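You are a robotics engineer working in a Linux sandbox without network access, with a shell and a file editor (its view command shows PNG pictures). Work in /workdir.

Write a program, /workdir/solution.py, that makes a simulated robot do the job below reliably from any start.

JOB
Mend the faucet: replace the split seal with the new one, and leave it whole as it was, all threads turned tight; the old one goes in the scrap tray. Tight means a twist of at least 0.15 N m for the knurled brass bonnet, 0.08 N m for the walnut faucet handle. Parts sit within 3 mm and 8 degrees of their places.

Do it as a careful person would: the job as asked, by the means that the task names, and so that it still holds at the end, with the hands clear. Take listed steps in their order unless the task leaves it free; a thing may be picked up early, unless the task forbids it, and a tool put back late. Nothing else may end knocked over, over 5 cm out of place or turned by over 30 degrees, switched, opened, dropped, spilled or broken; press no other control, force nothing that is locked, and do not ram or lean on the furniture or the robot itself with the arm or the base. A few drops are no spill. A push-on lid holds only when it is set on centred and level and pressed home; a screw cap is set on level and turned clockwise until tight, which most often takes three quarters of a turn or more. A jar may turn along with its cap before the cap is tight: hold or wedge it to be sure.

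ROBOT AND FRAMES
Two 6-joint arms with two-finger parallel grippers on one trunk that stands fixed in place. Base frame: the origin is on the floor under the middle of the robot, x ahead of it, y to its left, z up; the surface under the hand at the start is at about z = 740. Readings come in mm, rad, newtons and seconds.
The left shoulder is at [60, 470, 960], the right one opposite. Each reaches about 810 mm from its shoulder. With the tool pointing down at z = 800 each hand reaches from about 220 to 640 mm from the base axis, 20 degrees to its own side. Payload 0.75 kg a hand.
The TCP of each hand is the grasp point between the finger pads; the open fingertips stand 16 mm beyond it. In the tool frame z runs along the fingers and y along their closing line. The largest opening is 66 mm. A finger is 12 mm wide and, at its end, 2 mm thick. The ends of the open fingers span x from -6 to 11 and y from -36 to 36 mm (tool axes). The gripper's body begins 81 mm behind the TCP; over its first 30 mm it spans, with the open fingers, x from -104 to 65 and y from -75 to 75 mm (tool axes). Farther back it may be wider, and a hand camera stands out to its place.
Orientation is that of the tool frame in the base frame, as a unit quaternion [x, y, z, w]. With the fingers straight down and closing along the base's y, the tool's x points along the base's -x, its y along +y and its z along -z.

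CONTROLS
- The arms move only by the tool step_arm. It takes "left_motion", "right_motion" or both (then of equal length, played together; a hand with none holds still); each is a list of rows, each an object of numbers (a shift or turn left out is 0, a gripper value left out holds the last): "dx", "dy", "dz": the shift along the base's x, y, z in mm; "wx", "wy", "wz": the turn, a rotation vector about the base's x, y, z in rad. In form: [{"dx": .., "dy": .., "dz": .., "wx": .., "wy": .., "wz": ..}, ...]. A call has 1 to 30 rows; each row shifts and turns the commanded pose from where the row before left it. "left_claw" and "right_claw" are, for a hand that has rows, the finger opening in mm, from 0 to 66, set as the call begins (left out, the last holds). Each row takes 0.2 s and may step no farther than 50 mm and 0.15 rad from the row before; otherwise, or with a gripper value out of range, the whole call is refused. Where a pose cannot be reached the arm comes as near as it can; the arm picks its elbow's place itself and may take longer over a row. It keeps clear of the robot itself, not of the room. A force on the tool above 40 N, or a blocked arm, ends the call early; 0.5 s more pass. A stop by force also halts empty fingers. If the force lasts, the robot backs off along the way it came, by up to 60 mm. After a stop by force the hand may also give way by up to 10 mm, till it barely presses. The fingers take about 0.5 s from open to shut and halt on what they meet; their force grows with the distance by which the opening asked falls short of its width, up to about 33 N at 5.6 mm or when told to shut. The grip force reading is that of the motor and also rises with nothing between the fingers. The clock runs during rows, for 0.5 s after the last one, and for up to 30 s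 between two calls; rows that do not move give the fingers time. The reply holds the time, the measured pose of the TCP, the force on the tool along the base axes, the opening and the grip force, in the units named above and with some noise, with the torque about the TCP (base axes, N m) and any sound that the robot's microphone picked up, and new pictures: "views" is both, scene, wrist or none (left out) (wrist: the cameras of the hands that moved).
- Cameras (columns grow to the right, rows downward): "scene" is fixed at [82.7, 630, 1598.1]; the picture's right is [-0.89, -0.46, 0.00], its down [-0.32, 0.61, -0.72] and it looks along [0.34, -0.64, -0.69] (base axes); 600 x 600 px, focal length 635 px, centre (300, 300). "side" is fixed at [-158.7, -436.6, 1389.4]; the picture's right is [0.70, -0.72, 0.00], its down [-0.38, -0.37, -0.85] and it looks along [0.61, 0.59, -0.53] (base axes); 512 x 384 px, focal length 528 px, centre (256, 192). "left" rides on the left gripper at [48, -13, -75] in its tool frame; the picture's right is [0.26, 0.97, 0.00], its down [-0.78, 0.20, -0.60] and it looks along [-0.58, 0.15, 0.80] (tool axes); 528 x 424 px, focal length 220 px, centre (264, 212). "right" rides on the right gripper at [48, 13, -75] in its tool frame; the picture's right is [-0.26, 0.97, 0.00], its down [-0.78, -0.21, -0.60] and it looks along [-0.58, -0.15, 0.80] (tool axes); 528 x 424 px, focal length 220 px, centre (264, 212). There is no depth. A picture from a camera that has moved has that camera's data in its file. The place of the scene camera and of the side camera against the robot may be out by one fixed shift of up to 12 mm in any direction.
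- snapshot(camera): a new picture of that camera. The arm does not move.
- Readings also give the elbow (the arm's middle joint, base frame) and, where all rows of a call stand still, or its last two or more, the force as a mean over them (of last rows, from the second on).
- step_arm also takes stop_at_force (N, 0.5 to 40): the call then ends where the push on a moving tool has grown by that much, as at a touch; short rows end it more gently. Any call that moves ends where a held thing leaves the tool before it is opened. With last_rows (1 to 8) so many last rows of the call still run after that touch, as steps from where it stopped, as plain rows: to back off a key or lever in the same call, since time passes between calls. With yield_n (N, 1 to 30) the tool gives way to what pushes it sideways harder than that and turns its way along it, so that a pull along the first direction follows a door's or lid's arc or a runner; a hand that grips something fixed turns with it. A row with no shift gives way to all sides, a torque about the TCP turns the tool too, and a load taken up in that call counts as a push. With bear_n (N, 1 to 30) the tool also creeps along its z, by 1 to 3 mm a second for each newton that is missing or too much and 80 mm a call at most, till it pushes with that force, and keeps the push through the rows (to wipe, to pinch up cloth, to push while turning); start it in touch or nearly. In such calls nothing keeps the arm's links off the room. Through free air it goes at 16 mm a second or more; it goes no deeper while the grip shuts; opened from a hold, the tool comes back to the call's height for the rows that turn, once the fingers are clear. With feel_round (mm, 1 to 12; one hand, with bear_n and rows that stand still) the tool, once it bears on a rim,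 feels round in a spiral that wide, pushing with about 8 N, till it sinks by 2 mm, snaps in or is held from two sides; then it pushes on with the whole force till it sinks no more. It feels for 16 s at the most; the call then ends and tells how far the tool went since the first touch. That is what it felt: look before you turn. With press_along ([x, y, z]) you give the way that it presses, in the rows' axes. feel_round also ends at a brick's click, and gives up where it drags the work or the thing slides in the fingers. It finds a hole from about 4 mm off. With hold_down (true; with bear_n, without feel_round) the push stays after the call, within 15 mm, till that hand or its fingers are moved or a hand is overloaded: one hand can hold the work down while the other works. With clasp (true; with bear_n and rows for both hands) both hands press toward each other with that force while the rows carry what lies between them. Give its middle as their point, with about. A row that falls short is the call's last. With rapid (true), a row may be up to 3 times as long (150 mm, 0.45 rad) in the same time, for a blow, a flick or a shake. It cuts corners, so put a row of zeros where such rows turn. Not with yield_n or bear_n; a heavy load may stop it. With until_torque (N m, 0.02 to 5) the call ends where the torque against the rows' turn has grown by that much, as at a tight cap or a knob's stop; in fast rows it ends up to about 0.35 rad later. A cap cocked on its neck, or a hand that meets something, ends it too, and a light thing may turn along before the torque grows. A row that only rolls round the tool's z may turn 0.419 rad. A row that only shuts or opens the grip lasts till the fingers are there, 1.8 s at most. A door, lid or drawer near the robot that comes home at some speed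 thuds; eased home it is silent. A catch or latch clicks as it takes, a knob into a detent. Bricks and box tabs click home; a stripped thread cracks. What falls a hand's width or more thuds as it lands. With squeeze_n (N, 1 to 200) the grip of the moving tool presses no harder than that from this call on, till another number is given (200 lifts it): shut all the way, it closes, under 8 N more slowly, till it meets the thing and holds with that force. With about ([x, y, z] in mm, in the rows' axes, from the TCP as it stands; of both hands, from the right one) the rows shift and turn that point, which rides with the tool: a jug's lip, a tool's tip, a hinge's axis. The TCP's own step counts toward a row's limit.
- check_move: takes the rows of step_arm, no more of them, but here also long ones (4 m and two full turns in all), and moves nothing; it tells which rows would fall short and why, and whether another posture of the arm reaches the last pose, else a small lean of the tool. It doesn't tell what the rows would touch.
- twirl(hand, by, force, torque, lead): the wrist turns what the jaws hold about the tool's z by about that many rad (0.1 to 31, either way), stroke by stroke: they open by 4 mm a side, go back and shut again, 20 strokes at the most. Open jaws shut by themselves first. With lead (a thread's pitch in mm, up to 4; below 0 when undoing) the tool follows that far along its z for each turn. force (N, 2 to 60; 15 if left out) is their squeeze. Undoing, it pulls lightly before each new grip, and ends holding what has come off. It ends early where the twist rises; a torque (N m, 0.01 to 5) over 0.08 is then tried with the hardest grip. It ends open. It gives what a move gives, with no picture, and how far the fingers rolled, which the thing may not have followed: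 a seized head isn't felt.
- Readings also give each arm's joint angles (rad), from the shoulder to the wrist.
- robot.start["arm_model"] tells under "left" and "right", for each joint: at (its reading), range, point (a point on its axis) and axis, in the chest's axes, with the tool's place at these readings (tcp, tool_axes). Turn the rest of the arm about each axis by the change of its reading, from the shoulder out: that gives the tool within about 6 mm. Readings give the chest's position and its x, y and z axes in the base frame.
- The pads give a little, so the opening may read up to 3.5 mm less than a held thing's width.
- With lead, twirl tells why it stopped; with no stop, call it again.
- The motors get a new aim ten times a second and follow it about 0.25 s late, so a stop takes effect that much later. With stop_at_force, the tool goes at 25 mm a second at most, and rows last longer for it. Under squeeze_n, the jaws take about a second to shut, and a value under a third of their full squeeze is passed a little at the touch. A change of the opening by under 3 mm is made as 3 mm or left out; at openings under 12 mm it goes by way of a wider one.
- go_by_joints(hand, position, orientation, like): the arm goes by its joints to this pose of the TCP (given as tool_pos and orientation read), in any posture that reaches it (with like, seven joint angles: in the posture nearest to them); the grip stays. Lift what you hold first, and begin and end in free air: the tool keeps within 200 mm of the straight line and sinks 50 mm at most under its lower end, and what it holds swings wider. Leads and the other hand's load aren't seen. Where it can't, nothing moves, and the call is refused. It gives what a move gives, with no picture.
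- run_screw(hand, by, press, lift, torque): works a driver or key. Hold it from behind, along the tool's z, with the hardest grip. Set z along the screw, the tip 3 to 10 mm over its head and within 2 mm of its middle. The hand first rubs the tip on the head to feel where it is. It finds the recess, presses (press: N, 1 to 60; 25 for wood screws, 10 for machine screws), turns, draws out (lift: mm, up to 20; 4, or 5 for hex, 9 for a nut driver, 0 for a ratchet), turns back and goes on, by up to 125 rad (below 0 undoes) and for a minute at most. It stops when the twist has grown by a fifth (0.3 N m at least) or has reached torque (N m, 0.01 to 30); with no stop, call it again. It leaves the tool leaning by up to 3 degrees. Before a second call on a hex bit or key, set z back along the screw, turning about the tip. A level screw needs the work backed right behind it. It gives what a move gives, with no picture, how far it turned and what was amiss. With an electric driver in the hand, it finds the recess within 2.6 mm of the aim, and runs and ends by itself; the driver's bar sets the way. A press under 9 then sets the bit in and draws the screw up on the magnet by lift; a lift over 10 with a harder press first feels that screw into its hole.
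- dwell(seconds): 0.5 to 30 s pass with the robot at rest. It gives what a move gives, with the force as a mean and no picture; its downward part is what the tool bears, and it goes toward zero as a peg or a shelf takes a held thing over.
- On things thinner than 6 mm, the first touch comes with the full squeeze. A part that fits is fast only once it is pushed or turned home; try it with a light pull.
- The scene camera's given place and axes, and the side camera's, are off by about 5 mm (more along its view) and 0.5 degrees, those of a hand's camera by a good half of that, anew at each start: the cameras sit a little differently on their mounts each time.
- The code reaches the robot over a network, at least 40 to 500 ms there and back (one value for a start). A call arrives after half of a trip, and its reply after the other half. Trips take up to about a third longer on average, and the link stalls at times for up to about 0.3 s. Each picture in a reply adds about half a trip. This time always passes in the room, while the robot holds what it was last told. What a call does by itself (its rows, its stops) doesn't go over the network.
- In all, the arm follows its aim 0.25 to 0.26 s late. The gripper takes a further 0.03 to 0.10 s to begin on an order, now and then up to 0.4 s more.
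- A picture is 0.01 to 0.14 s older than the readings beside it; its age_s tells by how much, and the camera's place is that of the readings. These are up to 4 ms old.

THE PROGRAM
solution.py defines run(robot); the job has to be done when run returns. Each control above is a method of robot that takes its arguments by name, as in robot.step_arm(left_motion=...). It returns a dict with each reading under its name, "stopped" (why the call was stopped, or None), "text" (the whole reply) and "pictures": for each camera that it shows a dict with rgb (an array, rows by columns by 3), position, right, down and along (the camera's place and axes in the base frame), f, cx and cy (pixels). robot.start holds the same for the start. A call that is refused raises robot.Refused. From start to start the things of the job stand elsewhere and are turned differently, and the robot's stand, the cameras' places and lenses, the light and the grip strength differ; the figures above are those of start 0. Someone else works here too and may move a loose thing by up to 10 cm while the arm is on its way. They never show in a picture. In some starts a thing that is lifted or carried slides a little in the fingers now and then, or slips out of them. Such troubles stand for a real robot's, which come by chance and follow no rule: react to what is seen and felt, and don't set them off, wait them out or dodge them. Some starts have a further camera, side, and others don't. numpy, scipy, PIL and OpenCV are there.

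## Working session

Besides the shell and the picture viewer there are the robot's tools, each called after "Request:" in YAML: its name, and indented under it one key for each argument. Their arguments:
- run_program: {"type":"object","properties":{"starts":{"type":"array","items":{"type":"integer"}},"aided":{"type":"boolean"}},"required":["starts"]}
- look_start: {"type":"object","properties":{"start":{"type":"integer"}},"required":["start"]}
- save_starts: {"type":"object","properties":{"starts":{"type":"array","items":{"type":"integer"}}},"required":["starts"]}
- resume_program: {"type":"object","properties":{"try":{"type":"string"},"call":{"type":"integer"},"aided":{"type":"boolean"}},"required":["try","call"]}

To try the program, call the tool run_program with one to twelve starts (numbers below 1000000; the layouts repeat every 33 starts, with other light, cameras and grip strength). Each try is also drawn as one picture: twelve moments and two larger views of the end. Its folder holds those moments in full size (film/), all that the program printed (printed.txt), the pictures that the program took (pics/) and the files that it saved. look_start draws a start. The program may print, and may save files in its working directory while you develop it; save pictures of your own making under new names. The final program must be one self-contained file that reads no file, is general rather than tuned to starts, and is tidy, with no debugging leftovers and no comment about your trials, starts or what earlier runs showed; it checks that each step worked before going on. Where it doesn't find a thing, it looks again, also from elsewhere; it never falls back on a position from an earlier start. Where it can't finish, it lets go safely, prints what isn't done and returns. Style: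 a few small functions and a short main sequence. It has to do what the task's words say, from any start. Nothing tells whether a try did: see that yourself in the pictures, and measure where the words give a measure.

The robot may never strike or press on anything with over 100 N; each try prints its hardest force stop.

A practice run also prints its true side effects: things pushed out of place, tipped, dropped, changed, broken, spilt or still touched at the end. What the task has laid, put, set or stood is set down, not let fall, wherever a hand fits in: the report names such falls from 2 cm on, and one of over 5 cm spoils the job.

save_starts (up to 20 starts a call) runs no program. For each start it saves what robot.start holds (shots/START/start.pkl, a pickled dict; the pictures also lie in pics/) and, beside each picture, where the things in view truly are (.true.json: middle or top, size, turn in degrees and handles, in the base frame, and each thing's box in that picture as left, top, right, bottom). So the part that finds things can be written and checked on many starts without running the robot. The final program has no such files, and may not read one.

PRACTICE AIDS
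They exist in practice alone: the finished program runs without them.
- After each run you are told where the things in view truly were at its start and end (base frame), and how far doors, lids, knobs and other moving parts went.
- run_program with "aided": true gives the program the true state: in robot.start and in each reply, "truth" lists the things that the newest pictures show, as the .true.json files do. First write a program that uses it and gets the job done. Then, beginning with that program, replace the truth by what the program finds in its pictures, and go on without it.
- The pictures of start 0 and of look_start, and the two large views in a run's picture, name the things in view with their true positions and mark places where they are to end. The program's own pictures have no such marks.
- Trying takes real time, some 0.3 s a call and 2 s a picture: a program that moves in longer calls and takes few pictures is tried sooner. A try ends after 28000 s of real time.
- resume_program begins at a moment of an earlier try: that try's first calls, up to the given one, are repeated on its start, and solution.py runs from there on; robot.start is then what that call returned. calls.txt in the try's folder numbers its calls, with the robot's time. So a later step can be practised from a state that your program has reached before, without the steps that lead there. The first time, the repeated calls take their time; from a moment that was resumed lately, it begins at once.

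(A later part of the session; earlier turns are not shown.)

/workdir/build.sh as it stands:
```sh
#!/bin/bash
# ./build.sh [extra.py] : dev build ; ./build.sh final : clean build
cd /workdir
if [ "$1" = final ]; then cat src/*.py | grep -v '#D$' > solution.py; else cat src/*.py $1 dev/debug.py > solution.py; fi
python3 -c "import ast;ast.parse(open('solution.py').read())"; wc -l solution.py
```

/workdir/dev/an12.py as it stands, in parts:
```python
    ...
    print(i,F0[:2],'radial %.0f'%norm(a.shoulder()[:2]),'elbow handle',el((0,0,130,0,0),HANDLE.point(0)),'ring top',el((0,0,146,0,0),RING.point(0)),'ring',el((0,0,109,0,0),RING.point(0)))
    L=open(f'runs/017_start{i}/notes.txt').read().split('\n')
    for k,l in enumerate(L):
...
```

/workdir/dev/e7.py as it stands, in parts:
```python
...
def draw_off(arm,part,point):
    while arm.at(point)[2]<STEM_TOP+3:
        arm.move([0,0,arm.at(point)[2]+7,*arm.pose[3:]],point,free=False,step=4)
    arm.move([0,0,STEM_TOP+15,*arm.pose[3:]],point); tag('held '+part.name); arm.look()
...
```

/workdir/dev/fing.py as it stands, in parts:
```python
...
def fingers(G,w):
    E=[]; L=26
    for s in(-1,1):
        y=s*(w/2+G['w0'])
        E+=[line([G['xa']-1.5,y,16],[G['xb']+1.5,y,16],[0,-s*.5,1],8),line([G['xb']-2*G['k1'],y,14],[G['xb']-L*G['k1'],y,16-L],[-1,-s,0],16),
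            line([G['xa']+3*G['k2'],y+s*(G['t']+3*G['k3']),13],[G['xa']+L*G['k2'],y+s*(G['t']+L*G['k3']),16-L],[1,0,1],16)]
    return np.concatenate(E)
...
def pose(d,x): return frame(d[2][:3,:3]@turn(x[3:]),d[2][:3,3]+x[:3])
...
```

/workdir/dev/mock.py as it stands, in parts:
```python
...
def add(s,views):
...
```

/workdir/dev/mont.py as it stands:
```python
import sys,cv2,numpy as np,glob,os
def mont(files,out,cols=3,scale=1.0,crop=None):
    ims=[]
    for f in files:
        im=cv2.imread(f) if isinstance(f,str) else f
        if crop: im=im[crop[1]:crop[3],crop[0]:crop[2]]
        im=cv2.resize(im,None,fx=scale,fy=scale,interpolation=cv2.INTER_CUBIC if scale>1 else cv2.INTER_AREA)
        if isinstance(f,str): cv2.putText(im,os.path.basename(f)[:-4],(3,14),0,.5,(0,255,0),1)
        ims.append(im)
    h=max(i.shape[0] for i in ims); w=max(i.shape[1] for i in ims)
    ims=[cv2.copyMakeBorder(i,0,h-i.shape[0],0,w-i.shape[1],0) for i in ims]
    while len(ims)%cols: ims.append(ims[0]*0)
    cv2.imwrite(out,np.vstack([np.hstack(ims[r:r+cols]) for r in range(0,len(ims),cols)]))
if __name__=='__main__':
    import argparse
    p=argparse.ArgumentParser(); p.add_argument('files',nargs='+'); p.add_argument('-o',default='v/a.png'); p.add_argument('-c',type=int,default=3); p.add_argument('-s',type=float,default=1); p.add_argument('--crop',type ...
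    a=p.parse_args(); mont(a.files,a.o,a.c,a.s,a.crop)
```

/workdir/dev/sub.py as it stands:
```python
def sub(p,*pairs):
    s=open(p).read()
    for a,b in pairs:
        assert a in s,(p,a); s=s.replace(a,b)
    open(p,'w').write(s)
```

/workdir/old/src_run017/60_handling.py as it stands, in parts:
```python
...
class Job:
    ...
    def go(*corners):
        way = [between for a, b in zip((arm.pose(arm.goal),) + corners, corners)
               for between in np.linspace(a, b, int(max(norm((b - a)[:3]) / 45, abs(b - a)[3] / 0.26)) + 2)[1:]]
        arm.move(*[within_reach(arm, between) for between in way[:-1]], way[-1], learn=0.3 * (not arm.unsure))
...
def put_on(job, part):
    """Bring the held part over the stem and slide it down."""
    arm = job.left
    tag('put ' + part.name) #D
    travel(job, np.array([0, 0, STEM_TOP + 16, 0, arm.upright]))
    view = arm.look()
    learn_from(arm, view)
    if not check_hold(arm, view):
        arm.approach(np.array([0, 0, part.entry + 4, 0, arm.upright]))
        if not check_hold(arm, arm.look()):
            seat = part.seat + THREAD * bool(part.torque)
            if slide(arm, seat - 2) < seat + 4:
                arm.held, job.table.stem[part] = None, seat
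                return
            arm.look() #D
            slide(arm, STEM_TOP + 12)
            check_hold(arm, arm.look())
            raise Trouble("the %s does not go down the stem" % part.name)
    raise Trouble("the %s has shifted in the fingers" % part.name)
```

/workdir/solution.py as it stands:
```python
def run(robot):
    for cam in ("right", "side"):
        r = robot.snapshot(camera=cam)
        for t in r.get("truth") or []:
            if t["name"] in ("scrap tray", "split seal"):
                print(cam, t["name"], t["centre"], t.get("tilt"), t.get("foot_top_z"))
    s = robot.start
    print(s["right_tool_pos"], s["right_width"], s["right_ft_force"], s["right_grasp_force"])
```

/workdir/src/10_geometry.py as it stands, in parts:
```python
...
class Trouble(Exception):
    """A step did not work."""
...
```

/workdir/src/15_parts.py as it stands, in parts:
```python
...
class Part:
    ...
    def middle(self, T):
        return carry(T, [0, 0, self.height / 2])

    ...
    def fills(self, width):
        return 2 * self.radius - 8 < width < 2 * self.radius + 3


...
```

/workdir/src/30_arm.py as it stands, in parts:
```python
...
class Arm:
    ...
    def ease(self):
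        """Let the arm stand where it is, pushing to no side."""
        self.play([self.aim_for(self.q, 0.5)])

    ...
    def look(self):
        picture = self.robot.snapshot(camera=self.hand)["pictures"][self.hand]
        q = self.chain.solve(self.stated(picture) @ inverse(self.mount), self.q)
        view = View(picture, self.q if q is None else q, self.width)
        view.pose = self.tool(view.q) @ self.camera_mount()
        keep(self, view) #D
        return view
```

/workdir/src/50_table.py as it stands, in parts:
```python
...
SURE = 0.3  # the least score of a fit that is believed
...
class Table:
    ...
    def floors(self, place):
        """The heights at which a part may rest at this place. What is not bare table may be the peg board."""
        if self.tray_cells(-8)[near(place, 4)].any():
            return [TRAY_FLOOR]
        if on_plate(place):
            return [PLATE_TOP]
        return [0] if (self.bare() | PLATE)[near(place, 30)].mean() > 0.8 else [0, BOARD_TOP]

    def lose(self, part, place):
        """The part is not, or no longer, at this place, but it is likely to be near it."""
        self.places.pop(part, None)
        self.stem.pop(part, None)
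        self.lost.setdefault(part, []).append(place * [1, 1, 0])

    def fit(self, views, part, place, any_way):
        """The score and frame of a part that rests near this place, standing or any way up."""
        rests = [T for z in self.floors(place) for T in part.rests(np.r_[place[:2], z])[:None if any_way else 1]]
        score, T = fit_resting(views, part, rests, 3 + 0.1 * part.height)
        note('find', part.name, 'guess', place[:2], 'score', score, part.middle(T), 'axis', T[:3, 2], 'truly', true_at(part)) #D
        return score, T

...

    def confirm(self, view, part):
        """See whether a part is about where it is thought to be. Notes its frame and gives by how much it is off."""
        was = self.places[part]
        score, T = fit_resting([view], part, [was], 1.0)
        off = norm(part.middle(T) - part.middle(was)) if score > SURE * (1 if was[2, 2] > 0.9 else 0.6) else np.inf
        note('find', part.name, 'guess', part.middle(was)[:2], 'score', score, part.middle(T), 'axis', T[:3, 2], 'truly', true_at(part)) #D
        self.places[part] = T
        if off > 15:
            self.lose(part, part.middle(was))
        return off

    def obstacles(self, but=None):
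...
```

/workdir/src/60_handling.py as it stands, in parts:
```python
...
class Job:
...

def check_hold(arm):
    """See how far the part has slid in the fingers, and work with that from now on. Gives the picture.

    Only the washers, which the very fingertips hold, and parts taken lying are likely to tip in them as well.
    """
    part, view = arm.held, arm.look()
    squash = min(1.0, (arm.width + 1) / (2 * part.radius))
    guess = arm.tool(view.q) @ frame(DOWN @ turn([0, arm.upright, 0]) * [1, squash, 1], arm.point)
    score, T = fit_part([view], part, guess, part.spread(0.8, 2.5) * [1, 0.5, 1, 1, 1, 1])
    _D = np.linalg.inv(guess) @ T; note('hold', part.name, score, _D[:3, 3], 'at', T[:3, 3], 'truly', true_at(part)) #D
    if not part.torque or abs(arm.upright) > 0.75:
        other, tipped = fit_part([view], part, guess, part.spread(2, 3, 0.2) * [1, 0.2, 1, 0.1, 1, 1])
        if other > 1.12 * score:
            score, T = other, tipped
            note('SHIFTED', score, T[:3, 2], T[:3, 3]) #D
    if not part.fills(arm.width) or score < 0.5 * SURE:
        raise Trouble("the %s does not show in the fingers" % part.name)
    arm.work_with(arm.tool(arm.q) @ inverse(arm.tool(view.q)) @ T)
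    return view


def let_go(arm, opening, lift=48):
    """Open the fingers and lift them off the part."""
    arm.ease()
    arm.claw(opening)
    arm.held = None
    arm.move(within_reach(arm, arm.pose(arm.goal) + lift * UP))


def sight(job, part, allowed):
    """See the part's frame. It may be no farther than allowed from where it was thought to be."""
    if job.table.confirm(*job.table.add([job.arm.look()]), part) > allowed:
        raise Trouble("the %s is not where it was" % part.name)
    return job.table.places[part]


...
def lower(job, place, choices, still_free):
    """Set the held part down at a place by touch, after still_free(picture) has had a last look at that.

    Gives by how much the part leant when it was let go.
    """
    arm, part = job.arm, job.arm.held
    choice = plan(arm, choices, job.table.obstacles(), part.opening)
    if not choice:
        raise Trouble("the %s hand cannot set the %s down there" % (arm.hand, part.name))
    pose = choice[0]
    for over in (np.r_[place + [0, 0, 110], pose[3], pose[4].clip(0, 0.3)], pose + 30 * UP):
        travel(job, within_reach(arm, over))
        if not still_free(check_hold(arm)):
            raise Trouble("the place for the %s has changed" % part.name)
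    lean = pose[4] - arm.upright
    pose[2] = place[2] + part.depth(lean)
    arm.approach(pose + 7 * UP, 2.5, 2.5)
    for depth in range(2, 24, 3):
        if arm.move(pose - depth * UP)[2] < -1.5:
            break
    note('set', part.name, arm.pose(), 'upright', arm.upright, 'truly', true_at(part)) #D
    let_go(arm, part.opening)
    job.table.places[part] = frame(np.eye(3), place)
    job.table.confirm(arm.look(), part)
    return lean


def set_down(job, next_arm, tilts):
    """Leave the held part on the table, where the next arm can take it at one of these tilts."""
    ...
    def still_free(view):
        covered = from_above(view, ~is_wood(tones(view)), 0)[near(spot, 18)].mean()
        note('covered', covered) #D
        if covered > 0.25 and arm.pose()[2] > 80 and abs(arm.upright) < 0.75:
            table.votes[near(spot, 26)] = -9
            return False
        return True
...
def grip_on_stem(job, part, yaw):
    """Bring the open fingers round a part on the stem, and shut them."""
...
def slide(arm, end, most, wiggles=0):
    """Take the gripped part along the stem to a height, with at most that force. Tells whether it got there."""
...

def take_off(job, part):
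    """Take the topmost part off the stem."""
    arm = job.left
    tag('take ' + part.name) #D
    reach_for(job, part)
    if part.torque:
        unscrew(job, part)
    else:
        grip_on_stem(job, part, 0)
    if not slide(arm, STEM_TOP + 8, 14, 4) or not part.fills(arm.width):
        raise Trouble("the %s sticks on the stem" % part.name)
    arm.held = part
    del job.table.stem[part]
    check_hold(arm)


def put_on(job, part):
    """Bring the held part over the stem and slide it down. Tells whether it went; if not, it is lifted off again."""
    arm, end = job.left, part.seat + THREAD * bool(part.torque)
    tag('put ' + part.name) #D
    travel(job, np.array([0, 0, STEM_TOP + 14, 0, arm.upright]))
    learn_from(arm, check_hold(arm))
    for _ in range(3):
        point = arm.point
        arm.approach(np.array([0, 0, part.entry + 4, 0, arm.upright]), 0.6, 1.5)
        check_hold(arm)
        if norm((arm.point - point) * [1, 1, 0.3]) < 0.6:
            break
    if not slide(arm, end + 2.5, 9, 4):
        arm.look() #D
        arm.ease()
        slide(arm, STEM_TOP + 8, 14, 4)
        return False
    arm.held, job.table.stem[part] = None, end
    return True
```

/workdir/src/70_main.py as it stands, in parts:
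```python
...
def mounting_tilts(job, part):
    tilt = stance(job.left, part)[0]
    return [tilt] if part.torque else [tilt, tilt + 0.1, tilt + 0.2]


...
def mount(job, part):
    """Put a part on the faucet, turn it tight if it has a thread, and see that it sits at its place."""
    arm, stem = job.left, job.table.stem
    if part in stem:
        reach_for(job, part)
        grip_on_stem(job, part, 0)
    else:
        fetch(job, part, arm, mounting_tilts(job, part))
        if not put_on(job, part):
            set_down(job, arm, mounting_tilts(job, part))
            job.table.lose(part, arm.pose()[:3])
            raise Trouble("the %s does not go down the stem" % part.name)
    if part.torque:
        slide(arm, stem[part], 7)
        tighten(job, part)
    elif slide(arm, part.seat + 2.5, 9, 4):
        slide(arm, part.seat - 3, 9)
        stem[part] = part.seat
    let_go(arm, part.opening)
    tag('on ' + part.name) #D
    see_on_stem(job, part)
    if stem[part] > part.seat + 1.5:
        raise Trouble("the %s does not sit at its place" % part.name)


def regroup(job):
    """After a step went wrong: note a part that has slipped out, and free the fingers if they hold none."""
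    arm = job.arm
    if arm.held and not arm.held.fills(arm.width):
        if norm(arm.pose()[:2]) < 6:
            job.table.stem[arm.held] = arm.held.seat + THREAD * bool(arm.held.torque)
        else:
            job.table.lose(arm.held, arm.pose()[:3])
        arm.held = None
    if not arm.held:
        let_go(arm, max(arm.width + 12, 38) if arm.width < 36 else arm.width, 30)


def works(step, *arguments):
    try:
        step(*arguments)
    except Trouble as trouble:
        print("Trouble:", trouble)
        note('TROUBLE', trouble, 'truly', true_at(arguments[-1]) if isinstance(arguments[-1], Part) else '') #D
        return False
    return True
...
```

```bash
cd /workdir && ./build.sh final; grep -H -B6 -A1 "MOVED" runs/0[23]*/notes.txt | sed 's/way \[[^]]*\] //; s/dq \[[^]]*\] //; s/  */ /g; s/runs\///; s/\/notes.txt//' | cut -c1-170 | head -90
```

```text
1485 solution.py
023_start6-418 hold split seal stay 0.64 [ 0.5 -0.2 -0.4] lean -0.04 at [ 10.5 -146.5 32.6] truly [ 11. -145. 31.] tilt 21
023_start6-418 hold split seal moved 0.65 [ 1.7 -0.4 -1.3] lean -0.71 at [ 11.1 -146. 31.3] truly [ 11. -145. 31.] tilt 21
023_start6-418 blue 0.74 0.00 truly [ 15. -151. 0.]
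023_start6-421 approach 1 [ 10. -148. 14.5 0. 0. ] first [-0.9 -0.5 -1. ] miss [-1. -0.5 -0.9] trim [ 2.9 -2. 5.2 0.9 -1.6 1.4] t 662.00
023_start6-422 move r [ 10. -148. 5.5 0. 0. ] miss [-0.3 0.1 -0.3] Fz 3.10 tw 0.03 w 16.80
023_start6-423 move r [ 10. -148. 2.5 0. 0. ] miss [-0.4 0.1 -0.4] Fz 6.40 tw 0.01 w 16.80
023_start6:424 MOVED scrap tray [386.0, -90.0, 753.0] [388.0, -89.0, 753.0]
023_start6-424 move r [ 10. -148. -0.5 0. 0. ] miss [-1.2 -0.9 -1.6] Fz 5.90 tw -0.04 w 16.80
--
027_start44-422 blue 0.89 0.00 truly [ -5. -251. 0.]
027_start44-423 move r [ -2. -260. 20. 0.7 0.2] miss [-0.4 -2. -2.1] Fz 5.00 tw 0.06 w 16.50
027_start44-426 approach 1 [ -2. -260. 11. 0.7 0.2] first [-1.3 -0.4 -2.1] miss [-0.9 -0.4 -1.6] trim [ 1.7 -0.4 1.9 0.5 -0.5 0.5] t 595.20
027_start44-427 move r [ -2. -260. 2. 0.7 0.2] miss [-1.1 -1. -0.9] Fz 5.40 tw 0.06 w 16.50
027_start44-428 move r [ -2. -260. -1. 0.7 0.2] miss [-1. -1. -2.5] Fz 7.90 tw 0.06 w 16.50
027_start44-428 set split seal [ -1. -259. 1.5 0.7 0.3] upright 0.25 truly [ -1. -259. 4.]
027_start44:430 MOVED scrap tray [465.0, -191.0, 753.0] [458.0, -189.0, 753.0]
027_start44-430 claw 37.40 200 w 37.60 0.10 moved [ 0.1 -0.2 0.1]
--
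028_start49-311 blue 0.68 0.00 truly [ -26. -207. 0.]
028_start49-312 move r [ -26. -216. 20. -0.7 0. ] miss [ 1.1 0.4 -1.7] Fz 4.80 tw 0.07 w 16.60
028_start49-315 approach 1 [ -26. -216. 11. -0.7 0. ] first [-0.3 -0.6 -0.7] miss [ 0.7 0.3 -0.5] trim [ 1.6 0.2 2.6 0.4 -1.5 1.1] t 637.00
028_start49-316 move r [ -26. -216. 2. -0.7 0. ] miss [-0.4 -0.8 -1.2] Fz 6.30 tw -0.07 w 16.60
028_start49-317 move r [ -26. -216. -1. -0.7 0. ] miss [-0.6 -0.9 -4. ] Fz 12.50 tw -0.05 w 17.00
028_start49-317 set split seal [ -25.4 -215.1 3. -0.7 0. ] upright 0.00 truly [ -26. -216. 4.]
028_start49:319 MOVED scrap tray [394.0, -97.0, 753.0] [395.0, -104.0, 753.0]
028_start49-319 claw 37.40 200 w 37.70 0.10 moved [-0.4 0.3 0.1]
--
029_start36-302 hold split seal 0.67 [ 0.5 -0.1 -0.8] at [ 3.5 -243. 32. ] truly [ 4. -243. 34.]
029_start36-302 blue 0.77 0.00 truly [ 1. -233. 0.]
029_start36-303 move r [ 6. -244. 20.1 1.4 0.1] miss [ 1.6 -0.9 0.5] Fz 4.60 tw 0.07 w 16.60
029_start36-306 approach 1 [ 6. -244. 11.1 1.4 0.1] first [ 0.4 -0. -0.2] miss [ 0.6 -0.2 0.4] trim [ 2.1 -1. 7.6 1. -3.6 0.3] t 506.00
029_start36-307 move r [ 6. -244. 2.1 1.4 0.1] miss [1.3 0.2 0.3] Fz 7.00 tw 0.06 w 16.60
029_start36-308 move r [ 6. -244. -0.9 1.4 0.1] miss [ 0.6 -0.3 -1.1] Fz 8.70 tw -0.00 w 16.60
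029_start36:309 MOVED scrap tray [372.0, -172.0, 753.0] [374.0, -171.0, 753.0]
029_start36-309 move r [ 6. -244. -3.9 1.4 0.1] miss [-0.6 -1.4 -3.3] Fz 10.30 tw 0.07 w 16.80
029_start36-309 set split seal [ 6.6 -242.6 -0.7 1.4 0.1] upright 0.11 truly [ 7. -243. 4.]
029_start36:311 MOVED scrap tray [374.0, -171.0, 753.0] [365.0, -176.0, 753.0]
029_start36-311 claw 37.40 200 w 37.80 0.10 moved [-0.6 -0.3 0.2]
--
029_start50-480 blue 0.66 0.00 truly [ -55. -247. 0.]
029_start50-481 move r [ -54. -256. 20. -1.4 0. ] miss [ 3. -1. -0.] Fz 4.70 tw -0.01 w 16.30
029_start50-484 approach 1 [ -54. -256. 11. -1.4 0. ] first [-1.2 -0.6 -1.4] miss [-1. -0.8 -1.2] trim [ 0.7 -0.2 3.8 0.2 -1.7 1. ] t 745.00
029_start50-485 move r [ -54. -256. 2. -1.4 0. ] miss [-1.5 -1.5 -1.3] Fz 7.60 tw -0.08 w 16.30
029_start50-486 move r [ -54. -256. -1. -1.4 0. ] miss [-1.5 -1.7 -3.4] Fz 9.50 tw 0.05 w 16.60
029_start50-486 set split seal [ -52.5 -254.3 2.4 -1.4 0. ] upright 0.00 truly [ -55. -254. 4.] tilt 180
029_start50:488 MOVED scrap tray [415.0, -187.0, 753.0] [411.0, -192.0, 753.0]
029_start50-488 claw 37.40 200 w 37.40 0.50 moved [0.7 0.4 0.1]
--
030_start74-245 blue 0.77 0.00 truly [ -20. -142. 0.]
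030_start74-246 move l [ -18. -144. 21.1 -0.7 0.1] miss [1.1 0. 1.4] Fz 4.80 tw -0.05 w 18.80
030_start74-249 approach 1 [ -18. -144. 12.1 -0.7 0.1] first [ 0. -0.3 1.1] miss [-0.4 0. 1.6] trim [ 0.9 -1.6 3.9 0. -1. 0.9] t 442.90
030_start74-250 move l [ -18. -144. 3.1 -0.7 0.1] miss [-0.8 1.2 -0.7] Fz 5.50 tw -0.04 w 18.80
030_start74-251 move l [ -18. -144. 0.1 -0.7 0.1] miss [-1.1 1.6 -3.5] Fz 8.00 tw -0.00 w 18.60
030_start74-251 set split seal [ -16.9 -145.6 3.6 -0.7 0.1] upright 0.01 truly [ -17. -144. 4.]
030_start74:253 MOVED scrap tray [450.0, 18.0, 753.0] [442.0, 18.0, 753.0]
030_start74-253 claw 37.40 200 w 37.60 0.10 moved [ 1.3 -0. -0.2]
030_start74:254 MOVED scrap tray [442.0, 18.0, 753.0] [440.0, 19.0, 753.0]
030_start74-254 move l [ -16.9 -145.6 51.6 -0.7 0.1] miss [ 2.1 -2.5 7.6] Fz -8.00 tw 0.01 w 37.80
--
031_start36-176 move l [ 1.2 -1.2 152.9 1.6 0. ] miss [ 1.2 -0.8 4. ] Fz -8.30 tw 0.02 w 30.30
031_start36-177 move l [ 1.2 -1. 157.9 1.6 0. ] miss [ 1. -0.5 5.6] Fz -8.30 tw -0.02 w 30.30
031_start36-178 view 14 take bonnet
031_start36-178 hold bonnet 0.60 [ 0.6 -0. -1.2] at [ 0.8 -0.1 151.2] truly [ 1. -1. 151.] tilt 1
031_start36-178 ## set bonnet t=336
031_start36-179 move l [-51.2 55.1 162. 0.3 0. ] miss [0.8 0.2 0.1] Fz -1.90 tw 0.01 w 30.30
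031_start36:180 MOVED peg board [328.0, 342.0, 751.0] [330.0, 347.0, 751.0]
031_start36-180 SOUND ['heard: thud']
--
031_start78- raise Trouble("the %s arm refused an order (%s)" % (self.hand, refusal))
031_start78-<run_path>.Trouble: the left arm refused an order (it found no way there; nothing moved)
031_start78-
031_start78-1020 approach 8 [-146. 112. 10.4 -0.4 0.8] first [-21.7 16.3 -31.3] miss [-38.6 27.8 -54.1] trim [ -1.8 12. 12. 12. 12. -12. ] t 1821.40
031_start78-1021 move l [-146. 112. 1.4 -0.4 0.8] miss [-20.6 16.4 -31.9] Fz 3.10 tw -0.08 w 31.40
031_start78-1021 set bonnet [-125.4 95.6 33.3 -0.4 0.9] upright 1.06 truly [-126. 95. 30.] tilt 173
031_start78:1023 MOVED peg board [335.0, 217.0, 751.0] [337.0, 219.0, 751.0]
031_start78-1023 claw 49.20 200 w 49.20 0.10 moved [ 1.6 -1. 3. ]
```

```bash
cd /workdir && ls runs/035_start111/pics; python3 dev/mont.py $(ls runs/035_start111/pics/*right.png) -c 3
```

```text
487_right.json
487_right.png
488_side.json
488_side.png
```

```bash
cd /workdir && cat > dev/an38.py <<'E'
import re,glob,sys,numpy as np,collections
D=collections.defaultdict(list)
for f in sorted(sum([glob.glob(f'/workdir/runs/{r}_*/notes.txt') for r in sys.argv[1:]],[])):
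    run=f.split('/')[3]; tag=''
    for l in open(f):
        if '##' in l: tag=l.split()[2]
        m=re.search(r'hold ([a-z ]+) ([\d.]+) \[.*at \[([^]]*)\] truly \[([^]]*)\]',l)
        if m:
            D['hold '+m[1]].append((float(m[2]),run))
            a,t=[np.array(m[k].split(),float) for k in (3,4)]
            if tag in('set','discard') and a[2]<50 and 'tilt' not in l: D['zerr '+m[1]].append((round(a[2]-t[2],1),run))
        m=re.search(r'on stem ([a-z ]+) \[([^]]*)\]',l)
        if m: D['stem '+m[1]].append((max(map(float,m[2].split()))/100,run))
        m=re.search(r'find ([a-z ]+) guess \[([^]]*)\] score ([\d.]+) \[([^]]*)\].*truly \[([^]]*)\]',l)
        if m and tag in('pick','set','discard') and 'tilt' not in l:
            g,p,t=[np.array(m[k].split(),float) for k in (2,4,5)]
            if np.linalg.norm(g-t[:2])<12: D['confirm '+m[1]].append((float(m[3]),run))
        m=re.search(r' tray ([\d.]+) ',l)
        if m: D['tray'].append((float(m[1]),run))
        m=re.search(r' match ([\d.]+) ',l)
        if m: D['match'].append((float(m[1]),run))
        m=re.search(r' fingers \[.*\] (\d+)',l)
        if m: D['fingers'].append((float(m[1]),run))
for k in sorted(D):
    v=sorted(D[k]); print('%-22s n=%3d med %.2f max %.2f low'%(k,len(v),v[len(v)//2][0],v[-1][0]),' '.join('%.2f(%s)'%(a,b[1:3]+'/'+b[9:]) for a,b in v[:5]))
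E
python3 dev/an38.py 027 030 031 032 034
```

```text
confirm bonnet         n=106 med 0.59 max 0.65 low 0.30(31/79) 0.38(27/38) 0.39(27/38) 0.40(30/75) 0.40(32/85)
confirm friction ring  n=104 med 0.68 max 0.72 low 0.58(30/68) 0.59(30/65) 0.59(31/46) 0.59(31/78) 0.59(31/81)
confirm handle         n= 96 med 0.58 max 0.70 low 0.47(32/85) 0.49(31/77) 0.49(32/82) 0.49(32/85) 0.50(27/34)
confirm new seal       n=141 med 0.75 max 0.80 low 0.36(34/111) 0.36(34/111) 0.36(34/111) 0.36(34/111) 0.37(34/111)
confirm split seal     n=122 med 0.67 max 0.74 low 0.54(27/38) 0.56(32/89) 0.59(27/44) 0.59(30/68) 0.59(30/72)
fingers                n= 74 med 80.00 max 80.00 low 65.00(27/45) 65.00(31/77) 69.00(30/67) 70.00(27/40) 71.00(30/65)
hold bonnet            n=264 med 0.58 max 0.65 low 0.36(27/40) 0.36(31/78) 0.36(32/85) 0.38(27/40) 0.40(31/79)
hold friction ring     n=210 med 0.59 max 0.69 low 0.34(34/111) 0.46(30/76) 0.46(32/82) 0.47(30/72) 0.49(27/62)
hold handle            n=234 med 0.53 max 0.62 low 0.16(32/82) 0.23(31/77) 0.24(31/77) 0.24(31/77) 0.27(31/77)
hold new seal          n=156 med 0.69 max 0.75 low 0.60(30/69) 0.60(30/76) 0.60(32/89) 0.64(32/83) 0.64(32/86)
hold split seal        n=194 med 0.66 max 0.72 low 0.52(34/111) 0.55(32/82) 0.56(32/86) 0.57(27/62) 0.57(30/69)
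match                  n= 39 med 0.69 max 0.86 low 0.45(32/87) 0.60(31/36) 0.62(32/85) 0.63(27/38) 0.63(27/44)
stem bonnet            n= 70 med 0.54 max 0.57 low 0.44(34/111) 0.45(31/79) 0.48(30/75) 0.49(27/38) 0.49(27/41)
stem friction ring     n= 71 med 0.60 max 0.66 low 0.51(34/111) 0.53(32/86) 0.53(32/82) 0.53(27/41) 0.54(27/62)
stem handle            n= 68 med 0.57 max 0.66 low 0.45(34/111) 0.49(30/68) 0.49(30/66) 0.50(30/68) 0.51(30/75)
stem new seal          n= 34 med 0.66 max 0.70 low 0.61(32/86) 0.63(27/34) 0.63(32/85) 0.64(27/41) 0.64(30/70)
stem split seal        n= 37 med 0.58 max 0.63 low 0.54(30/75) 0.54(32/82) 0.55(27/41) 0.55(30/68) 0.55(27/62)
tray                   n= 73 med 0.96 max 1.08 low 0.74(30/76) 0.77(31/81) 0.77(34/111) 0.80(30/75) 0.81(30/69)
zerr bonnet            n= 12 med -0.60 max 0.00 low -1.40(27/34) -1.40(27/62) -1.10(27/41) -0.90(31/80) -0.80(30/76)
zerr friction ring     n= 23 med -0.10 max 0.90 low -2.50(30/72) -2.10(27/38) -1.80(27/34) -1.10(32/88) -1.10(34/107)
zerr handle            n=  3 med 0.20 max 0.70 low -1.80(30/72) 0.20(31/77) 0.70(31/46)
zerr new seal          n= 12 med -0.70 max 0.10 low -2.30(30/68) -2.00(32/85) -1.80(30/74) -1.60(30/70) -1.60(31/78)
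zerr split seal        n= 28 med -1.00 max 0.80 low -3.60(30/68) -2.60(32/85) -2.40(31/78) -2.20(32/89) -2.00(31/77)
```

```bash
cd /workdir && python3 - <<'E'
import sys; sys.path.insert(0,'dev')
from sub import sub
sub('src/50_table.py',
('''        """The score and frame of a part that rests near this place, standing or any way up."""
        rests = [T for z in self.floors(place) for T in part.rests(np.r_[place[:2], z])[:None if any_way else 1]]
''','''        """The score and frame of a part near this place, standing on the table or resting any way on anything."""
        rests = [T for z in self.floors(place) for T in part.rests(np.r_[place[:2], z])][:None if any_way else 1]
'''),
('''    def confirm(self, view, part):
        """See whether a part is about where it is thought to be. Notes its frame and gives by how much it is off."""
''','''    def confirm(self, view, part, allowed=15):
        """Tells whether a part is no farther than allowed from where it is thought to be. If not, it is lost."""
'''),
('''        off = norm(part.middle(T) - part.middle(was)) if score > SURE * (1 if was[2, 2] > 0.9 else 0.6) else np.inf
''',''),
('''        if off > 15:
            self.lose(part, part.middle(was))
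        return off
''','''        if score < SURE * (1 if was[2, 2] > 0.9 else 0.6) or norm(part.middle(T) - part.middle(was)) > allowed:
            self.lose(part, part.middle(was))
        return part in self.places
'''))
sub('src/60_handling.py',
('''    if job.table.confirm(*job.table.add([job.arm.look()]), part) > allowed:
''','''    if not job.table.confirm(*job.table.add([job.arm.look()]), part, allowed):
'''),
('def check_hold(arm):','def check_hold(arm, least=0.5 * SURE):'),
('or score < 0.5 * SURE:','or score < least:'),
('still_free(check_hold(arm))','still_free(check_hold(arm, 0))'),
('''    """Set the held part down at a place by touch, after still_free(picture) has had a last look at that.

    Gives by how much the part leant when it was let go.
''','''    """Set the held part down at a place, after still_free(picture) has had a last look at that.

    Tall parts are set down by touch. Washers are not pressed, which would push them into the fingers.
    Gives by how much the part leant when it was let go.
'''),
('for depth in range(2, 24, 3):','for depth in range(2, 24, 3) if part.torque else [1.5]:'),
('''    """Bring the held part over the stem and slide it down. Tells whether it went; if not, it is lifted off again."""
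''','''    """Bring the held part over the stem and slide it down."""
'''),
('''        arm.ease()
        slide(arm, STEM_TOP + 8, 14, 4)
        return False
    arm.held, job.table.stem[part] = None, end
    return True
''','''        raise Trouble("the %s does not go down the stem" % part.name)
    arm.held, job.table.stem[part] = None, end
'''),
('''def take_off(job, part):
''','''def draw_off(arm, part):
    if not slide(arm, STEM_TOP + 8, 14, 4) or not part.fills(arm.width):
        raise Trouble("the %s sticks on the stem" % part.name)


def take_off(job, part):
'''),
('''        grip_on_stem(job, part, 0)
    if not slide(arm, STEM_TOP + 8, 14, 4) or not part.fills(arm.width):
        raise Trouble("the %s sticks on the stem" % part.name)
''','''        grip_on_stem(job, part, 0)
    draw_off(arm, part)
'''))
sub('src/70_main.py',
('''        if not put_on(job, part):
            set_down(job, arm, mounting_tilts(job, part))
            job.table.lose(part, arm.pose()[:3])
            raise Trouble("the %s does not go down the stem" % part.name)
''','''        put_on(job, part)
'''),
('''    """After a step went wrong: note a part that has slipped out, and free the fingers if they hold none."""
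    arm = job.arm
    if arm.held and not arm.held.fills(arm.width):
        if norm(arm.pose()[:2]) < 6:
            job.table.stem[arm.held] = arm.held.seat + THREAD * bool(arm.held.torque)
        else:
            job.table.lose(arm.held, arm.pose()[:3])
        arm.held = None
    if not arm.held:
        let_go(arm, max(arm.width + 12, 38) if arm.width < 36 else arm.width, 30)
''','''    """After a step went wrong: note a part that has slipped out, and free the fingers if they hold none.

    A part that gave trouble at the stem is set down, to be looked at and taken anew.
    """
    arm, part, at_stem = job.arm, job.arm.held, norm(job.arm.pose()[:2]) < 6
    if part and not part.fills(arm.width):
        if at_stem:
            job.table.stem[part] = part.seat + THREAD * bool(part.torque)
        else:
            job.table.lose(part, arm.pose()[:3])
        arm.held = None
    if not arm.held:
        let_go(arm, max(arm.width + 12, 38) if arm.width < 36 else arm.width, 30)
    elif at_stem:
        arm.ease()
        draw_off(arm, part)
        set_down(job, arm, mounting_tilts(job, part))
        job.table.lose(part, arm.pose()[:3])
'''))
E
grep -n "check_hold\|confirm\|put_on" dev/mock.py; awk 'length>120 && !/#D$/' src/*.py
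```

```text
79:Table.confirm=lambda s,v,p:(s.places.pop(p),s.lost.update({p:[0]}) if p in W['left'] else 0,find(s,v,p),s.lost.update({p:[]}),0)[-1]
80:core.check_hold=lambda a:a.look()
```

```bash
cd /workdir && python3 - <<'E'
import sys; sys.path.insert(0,'dev')
from sub import sub
sub('src/60_handling.py',('''def draw_off(arm, part):
    if not slide(arm, STEM_TOP + 8, 14, 4)''','''def draw_off(arm, part):
    if not slide(arm, max(STEM_TOP + 8, arm.pose()[2]), 14, 4)'''))
sub('dev/mock.py',("lambda s,v,p:(s.places.pop(p)","lambda s,v,p,al=15:(s.places.pop(p)"),("s.lost.update({p:[]}),0)[-1]","s.lost.update({p:[]}),True)[-1]"),("core.check_hold=lambda a:","core.check_hold=lambda a,l=0:"))
E
timeout 560 python3 dev/mock.py 2>&1 | tail -36 | cut -c1-120 | tr '\n' '|'
```

```text
0 [470. 110.] 336 3s |1 [420. 110.] 359 4s |2 [370.  60.] 359 4s |3 [370.  60.] 341 4s |4 [470.  60.] 418 4s |5 [470.  60.] 418 4s |6 [370.  60.] 341 4s |7 [420. 110.] 359 5s |8 [470. 160.] 341 4s |9 [470. 210.] 313 3s |10 [370.  60.] 341 4s |11 [470.  60.] 418 5s |12 [420.  10.] 436 6s |13 [420. 110.] 341 4s |14 [470. 160.] 332 4s |15 [470.  60.] 418 4s |16 [420. 110.] 359 5s |17 [470.  60.] 418 4s |18 [470.  60.] 419 4s |19 [370.  60.] 359 5s |20 [470. 210.] 313 3s |21 [420.  10.] 436 5s |22 [470.  60.] 419 4s |23 [370.  60.] 359 4s |24 [470.  60.] 419 4s |25 [370.  60.] 341 4s |26 [470.  60.] 436 5s |27 [470.  60.] 418 4s |28 [420. 110.] 341 3s |29 [370.  60.] 341 5s |30 [420.  10.] 418 5s |31 [370.  10.] 363 5s |32 [470. 160.] 341 4s |
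```

```bash
cd /workdir && cat > dev/e14.py <<'E'


# the first sighting is put too high, and parts refuse the stem once
_put_on, _survey, _INJ = put_on, survey, {}
def survey(job):
    rnd = np.random.default_rng(int(job.left.robot.start['pictures']['left']['rgb'].sum()))
    _INJ['todo'] = [[NEW_SEAL, RING][rnd.integers(2)], [BONNET, HANDLE][rnd.integers(2)]]
    _survey(job)
    if NEW_SEAL in job.table.places: job.table.places[NEW_SEAL][2, 3] += 12
def put_on(job, part):
    _put_on(job, part)
    if part in _INJ['todo']:
        _INJ['todo'].remove(part)
        job.left.held = part; del job.table.stem[part]
        raise Trouble('INJECTED refusal of the ' + part.name)
E
./build.sh dev/e14.py; cp -r src old/src_run036
```

```text
1591 solution.py
```

Request:
run_program:
  starts: [111,90,91,92]
  aided: true

```text
start 111: the program ran to its end; ended at 1703 s after 1103 calls; force stops 0; side effects: none; picture: runs/036_start111/film.png
truly, at the start (base frame, mm): new seal middle [443.0, -84.0, 744.0], turned 145.0 degrees; knurled brass bonnet middle [420.0, 10.0, 845.0], turned -90.0 degrees; walnut faucet handle middle [420.0, 10.0, 908.0], turned -90.0 degrees; scrap top [414.0, -234.0, 744.0], turned -101.0 degrees; scrap tray middle [414.0, -234.0, 753.0], turned -101.0 degrees; peg board middle [335.0, 217.0, 751.0], turned -66.0 degrees; leaflet middle [612.0, 41.0, 873.0], turned -91.0 degrees
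truly, at the end (base frame, mm): new seal middle [420.0, 10.0, 844.0], turned 22.0 degrees; knurled brass bonnet middle [420.0, 10.0, 846.0], turned -94.0 degrees; walnut faucet handle middle [420.0, 10.0, 908.0], turned -121.0 degrees; split seal middle [410.0, -240.0, 748.0], turned 9.0 degrees; scrap top [414.0, -234.0, 744.0], turned -101.0 degrees; peg board middle [335.0, 217.0, 751.0], turned -66.0 degrees; scrap tray middle [414.0, -234.0, 753.0], turned -101.0 degrees
Trouble: the new seal is not where it was
Trouble: INJECTED refusal of the new seal
Trouble: INJECTED refusal of the bonnet
The faucet is mended.
cpu 38 s, 104 views

start 90: the program ran to its end; ended at 1432 s after 1072 calls; force stops 0; side effects: none; picture: runs/036_start90/film.png
truly, at the start (base frame, mm): new seal middle [388.0, 3.0, 744.0], turned 4.0 degrees; knurled brass bonnet middle [470.0, 60.0, 845.0], turned -90.0 degrees; walnut faucet handle middle [470.0, 60.0, 908.0], turned -90.0 degrees; scrap top [433.0, -97.0, 744.0], turned 88.0 degrees; scrap tray middle [433.0, -97.0, 753.0], turned 88.0 degrees
truly, at the end (base frame, mm): new seal middle [470.0, 60.0, 844.0], turned -3.0 degrees; knurled brass bonnet middle [470.0, 60.0, 846.0], turned -179.0 degrees; walnut faucet handle middle [470.0, 60.0, 909.0], turned -105.0 degrees; split seal middle [434.0, -104.0, 748.0], turned -72.0 degrees; scrap top [433.0, -97.0, 744.0], turned 88.0 degrees; peg board middle [507.0, 313.0, 751.0], turned -111.0 degrees
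Trouble: the new seal is not where it was
Trouble: INJECTED refusal of the friction ring
Trouble: the bonnet is not where it was
Trouble: INJECTED refusal of the handle
The faucet is mended.
cpu 41 s, 98 views

start 91: the program ran to its end; ended at 753 s after 457 calls; force stops 0; side effects: none; picture: runs/036_start91/film.png
truly, at the start (base frame, mm): new seal middle [286.0, 19.0, 744.0], turned 35.0 degrees; knurled brass bonnet middle [370.0, 60.0, 845.0], turned -90.0 degrees; walnut faucet handle middle [370.0, 60.0, 908.0], turned -90.0 degrees; scrap top [395.0, -99.0, 744.0], turned -144.0 degrees; scrap tray middle [395.0, -99.0, 753.0], turned -144.0 degrees; peg board middle [362.0, 288.0, 751.0], turned -117.0 degrees; leaflet middle [645.0, 135.0, 873.0], turned -101.0 degrees
truly, at the end (base frame, mm): new seal middle [243.0, 78.0, 744.0], turned 30.0 degrees; white friction ring middle [224.0, -2.0, 744.0], turned 142.0 degrees; knurled brass bonnet middle [381.0, 166.0, 755.0], turned 51.0 degrees; walnut faucet handle middle [256.0, 110.0, 782.0], turned -170.0 degrees; split seal middle [396.0, -107.0, 748.0], turned 173.0 degrees; scrap top [395.0, -99.0, 744.0], turned -144.0 degrees; peg board middle [362.0, 288.0, 751.0], turned -117.0 degrees
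Trouble: the new seal is not where it was
Trouble: no hand gets at the new seal
Trouble: no hand gets at the new seal
Trouble: no hand gets at the new seal
Trouble: no hand gets at the new seal
Trouble: no hand gets at the new seal
Trouble: the new seal is nowhere to be seen
Trouble: the new seal is nowhere to be seen
Not done: mount the new seal, mount the friction ring, mount the bonnet, mount the handle.
cpu 43 s, 85 views

start 92: the program ran to its end; ended at 1710 s after 1129 calls; force stops 0; side effects: none; picture: runs/036_start92/film.png
truly, at the start (base frame, mm): new seal middle [389.0, -195.0, 744.0], turned 108.0 degrees; knurled brass bonnet middle [470.0, 60.0, 845.0], turned -90.0 degrees; walnut faucet handle middle [470.0, 60.0, 908.0], turned -90.0 degrees; scrap top [391.0, -87.0, 744.0], turned 0.0 degrees; scrap tray middle [391.0, -87.0, 753.0], turned 0.0 degrees; peg board middle [421.0, 294.0, 751.0], turned -73.0 degrees
truly, at the end (base frame, mm): new seal middle [470.0, 60.0, 844.0], turned 29.0 degrees; knurled brass bonnet middle [470.0, 60.0, 846.0], turned -107.0 degrees; walnut faucet handle middle [470.0, 60.0, 908.0], turned -106.0 degrees; split seal middle [394.0, -92.0, 748.0], turned 36.0 degrees; scrap top [391.0, -87.0, 744.0], turned 0.0 degrees; peg board middle [421.0, 294.0, 751.0], turned -73.0 degrees
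Trouble: the new seal is not where it was
Trouble: INJECTED refusal of the friction ring
Trouble: INJECTED refusal of the handle
The faucet is mended.
cpu 40 s, 101 views
```

```bash
cd /workdir; ls -la runs/0[23]*/views.pkl | awk '{print $5,$9}' | tail -30; grep -h -B1 "TROUBLE the .* is not where" runs/0{25,27,30,31,32,36}*/notes.txt | grep "find.*guess" | grep -v tilt | sed 's/  */ /g; s/score \([0-9.]*\).*truly/\1/' | sort -u | head -40; cat dev/mock.py
```

```text
5 runs/020_start16/views.pkl
5 runs/020_start6/views.pkl
5 runs/021_start23/views.pkl
5 runs/021_start6/views.pkl
5 runs/022_start23/views.pkl
5 runs/022_start6/views.pkl
9424927 runs/023_start4/views.pkl
34343105 runs/025_start40/views.pkl
40401198 runs/025_start47/views.pkl
24239732 runs/026_start1/views.pkl
25588368 runs/026_start10/views.pkl
8078546 runs/026_start13/views.pkl
24241875 runs/026_start2/views.pkl
24239360 runs/026_start5/views.pkl
25589223 runs/026_start8/views.pkl
36362035 runs/027_start53/views.pkl
28281454 runs/028_start62/views.pkl
36362984 runs/030_start75/views.pkl
40405356 runs/034_start111/views.pkl
70034506 runs/036_start111/views.pkl
65996217 runs/036_start90/views.pkl
57246834 runs/036_start91/views.pkl
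68018765 runs/036_start92/views.pkl
270 find split seal guess [-158. -76.] 0.63 [-157. -65. 0.]
276 find split seal guess [-154.6 -76. ] 0.64 [-160. -53. 0.]
318 find new seal guess [-84.9 -45.3] 0.01 [-127. 18. 0.]
355 find split seal guess [-258. -313.9] 0.40 [ -66. -199. 4.]
366 find split seal guess [-249.6 -317.7] 0.40 [ -66. -199. 4.]
383 find split seal guess [-248.9 -304.6] 0.41 [ -66. -199. 4.]
437 find new seal guess [-170. -56.] 0.22 [-171. -50. 0.]
451 find new seal guess [-86.2 -56. ] 0.42 [-82. -57. 0.]
458 find new seal guess [ 20.7 -97.5] 0.39 [ 23. -94. 0.]
482 find new seal guess [ -83.6 -256.9] 0.43 [ -81. -255. 0.]
492 find friction ring guess [ -1.5 316. ] 0.00 [ 93. 294. 0.]
526 find bonnet guess [ 10. 296.] 0.60 [ 6. 290. 0.]
560 find bonnet guess [-129.2 114.8] 0.01 [-203. 162. 0.]
583 find friction ring guess [-115.4 22.6] 0.01 [-75. 76. 0.]
634 find bonnet guess [-83.7 119.1] 0.01 [-128. 184. 0.]
713 find handle guess [-14. 116.] 0.38 [ 2. 129. 0.]
721 find handle guess [ 18. 116.] 0.43 [ 2. 129. 0.]
737 find handle guess [ -2. 152.] 0.10 [ 2. 129. 0.]
753 find handle guess [ 18. 116.] 0.45 [ 2. 129. 0.]
777 find handle guess [-22. 132.] 0.43 [ 2. 129. 0.]
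"""Kinematic dry run of the logic: no physics, no vision."""
import core,time,traceback,os
from core import *
LOG=[]
core.tag=lambda t: LOG.append(t)
def note(*a):
    if a[0] in('TROUBLE',): LOG.append('!!'+str(a[1]))
    if len(sys.argv)==2 and a[0] in('move','TROUBLE'): print(a[:3], traceback.format_exc()[-700:] if a[0]=='TROUBLE' else '')
    if a[0]=='stance': LOG.append('%.2f'%a[1])
core.note=note
class R:
    class Refused(Exception): pass
    def __init__(s,i): s.start=pickle.load(open(f'/workdir/shots/{i}/start.pkl','rb'))
def play(s,aims,**o):
    s.aim=aims[-1]; s.q=s.goal; s.stopped=None; W['rows']+=len(aims)+3; W['calls']+=1
    c=o.get(s.hand+'_claw')
    if c is not None: s.width=c or (30 if W['opening']>45 else 18); W['opening']=c
    s.twist=0; s.push=0
    if s.held and s.pose()[2]<-4: s.q=s.joints(s.pose()+3*UP,s.point)
    if 'until_torque' in o: s.stopped='t'; W['t']=1
    elif W.get('t'): s.twist=1; W['t']=0
    p=s.pose()
    if W.get('job') and W['job'].table:
        for q in aims:
            pts=carry(s.tool(q),hand_points(38)); 
            if pts[:,2].min()<-14: LOG.append('LOW')
Arm.play=play
Arm.swing=lambda s,aim:play(s,[aim])
class V:
    def __init__(s,a): s.q=a.q
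Arm.look=lambda s:V(s)
def find_faucet(l,r):
    for a in(l,r): a.base=frame(np.eye(3),-W['F0'])
core.find_faucet=find_faucet
core.learn_from=lambda a,v:a.plate_views.append(v)
def ff(a,v): a.finger_view=1
core.fit_fingers=ff; core.fit_errors=lambda a:None
V.pose=None
def rect(t,m=0): return (np.abs((CELLS-(np.array(t['centre'])-W['F0']))@turn([0,0,np.radians(t['yaw'])]))[...,:2]<np.array(t['size'][:2])/2+m).all(-1)
def tray(v): t=W['th']['scrap tray']; return frame(turn([0,0,np.radians(t['yaw'])]),[*(np.array(t['centre'])-W['F0'])[:2],4])
core.find_tray=tray
def add(s,views):
    if not s.votes.any():
        th=W['th']; B=CELLS+W['F0']; s.votes[:]=1
        things=[t for t in th.values() if 'centre' in t]
        s.votes[(B[...,0]<min(230,th['new seal']['centre'][0]-30))|(B[...,1]<min(th['scrap tray']['centre'][1]-85,th['new seal']['centre'][1]-30,-180))]=0
        s.votes[rect(th['scrap tray'],4)]=0
        if 'peg board' in th: s.votes[rect(th['peg board'],4)]=-1
        s.votes[(CELLS[...,0]>max(110,th['new seal']['centre'][0]-W['F0'][0]+70))&(abs(CELLS[...,1]-40)<210)&~rect(th['scrap tray'],40)]=-1
    return views
Table.add=add
def find(s,views,part,any_way=False):
    if part in W['fallen']: s.places[part]=W['fallen'][part]
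    if part not in s.places:
        if part is NEW_SEAL and not s.lost.get(part): s.places[part]=frame(np.eye(3),(np.array(W['th']['new seal']['centre'])-W['F0'])*[1,1,0])
        else: s.places[part]=W['left'][part]
    return s.places[part]
_lg=let_go
def lg(arm,opening,lift=48):
    if arm.held:
        p=arm.pose(); lean=p[4]-arm.upright; part=arm.held; W['fallen'].pop(part,None)
        if abs(lean)<=part.lean+.02: W['left'][part]=frame(np.eye(3),p[:3]*[1,1,0])
        else:
            R=turn([0,0,arm.bearing(p)+p[3]])@turn([0,-np.sign(lean)*(np.pi/2-part.slope),0]); W['left'][part]=frame(R,np.r_[p[:2],part.depth(np.pi/2-part.slope)]); W['fallen'][part]=W['left'][part]
        if part.torque and (abs(lean)>.02 or abs(arm.upright)>.5): LOG.append('leave %s %s lean %.2f tilt %.2f'%(part.name,arm.hand[0],lean,p[4]))
    _lg(arm,opening,lift)
core.let_go=lg
_sd=set_down
def sd(job,*a):
    part=job.arm.held
    if part.name==os.environ.get('DROP') and not W.get('dropped'):
        W['dropped']=1; rnd=np.random.default_rng(W['i']+int(os.environ.get('SEED',0))); bare=job.table.bare()&~job.table.tray_cells(30)
        gap=ndimage.distance_transform_edt(bare)*CELL; c=CELLS[(gap>part.height/2+5)&near(np.zeros(2),float(os.environ.get('R',220)))]; c=c[rnd.integers(len(c))]
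        T=part.rests(c)[rnd.integers(1,10 if part.torque else 9)]; W['fallen'][part]=T; travel(job,within_reach(job.arm,[-40,40,165,0,.2])); job.arm.width=0; LOG.append('leave DROP %s ax %s'%(c[:2],T[:2,2])); raise Trouble('dropped')
    _sd(job,*a)
core.set_down=sd
Table.finds=lambda s,v,p,any_way=False:[find(s,v,p)]
Table.fit=lambda s,v,p,pl,any_way:(1,find(s,v,p))
Table.confirm=lambda s,v,p,al=15:(s.places.pop(p),s.lost.update({p:[0]}) if p in W['left'] else 0,find(s,v,p),s.lost.update({p:[]}),True)[-1]
core.check_hold=lambda a,l=0:a.look()
core.see_on_stem=lambda j,p:0
core.from_above=lambda v,im,h:np.ones(PLATE.shape)*im
core.is_wood=lambda t:np.bool_(not [l for l in LOG if l[:2] not in ('le','LO')][-1].startswith('discard')); core.tones=lambda v:0; core.likeness=lambda v,c:1
_J=Job.__init__
def init(s,r): _J(s,r); W['job']=s
Job.__init__=init
core.print=lambda *a:LOG.append('!!'+str(a[0])) if 'Not done' in a[0] else None
for i in map(int,sys.argv[1:]) if sys.argv[1:] else range(33):
    th=truth(i); th.setdefault('scrap tray',dict(centre=th['scrap']['top'],size=[120,90],yaw=th['scrap']['yaw'])); W=dict(th=th,F0=np.array([*th[NAMES[HANDLE]]['centre'][:2],740]),rows=0,calls=0,opening=0,fallen={},left={},i=i); LOG.clear(); t0=time.time()
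    try: run(R(i))
    except Exception: LOG.append(traceback.format_exc()[-300:])
    short=[l for l in LOG if l[:2] in('!!','le') and l not in('set handle','set bonnet','set friction ring') or '\n' in l]
    print(i,W['F0'][:2],W['calls'],'%.0fs'%(time.time()-t0),' | '.join(short),flush=True)
```

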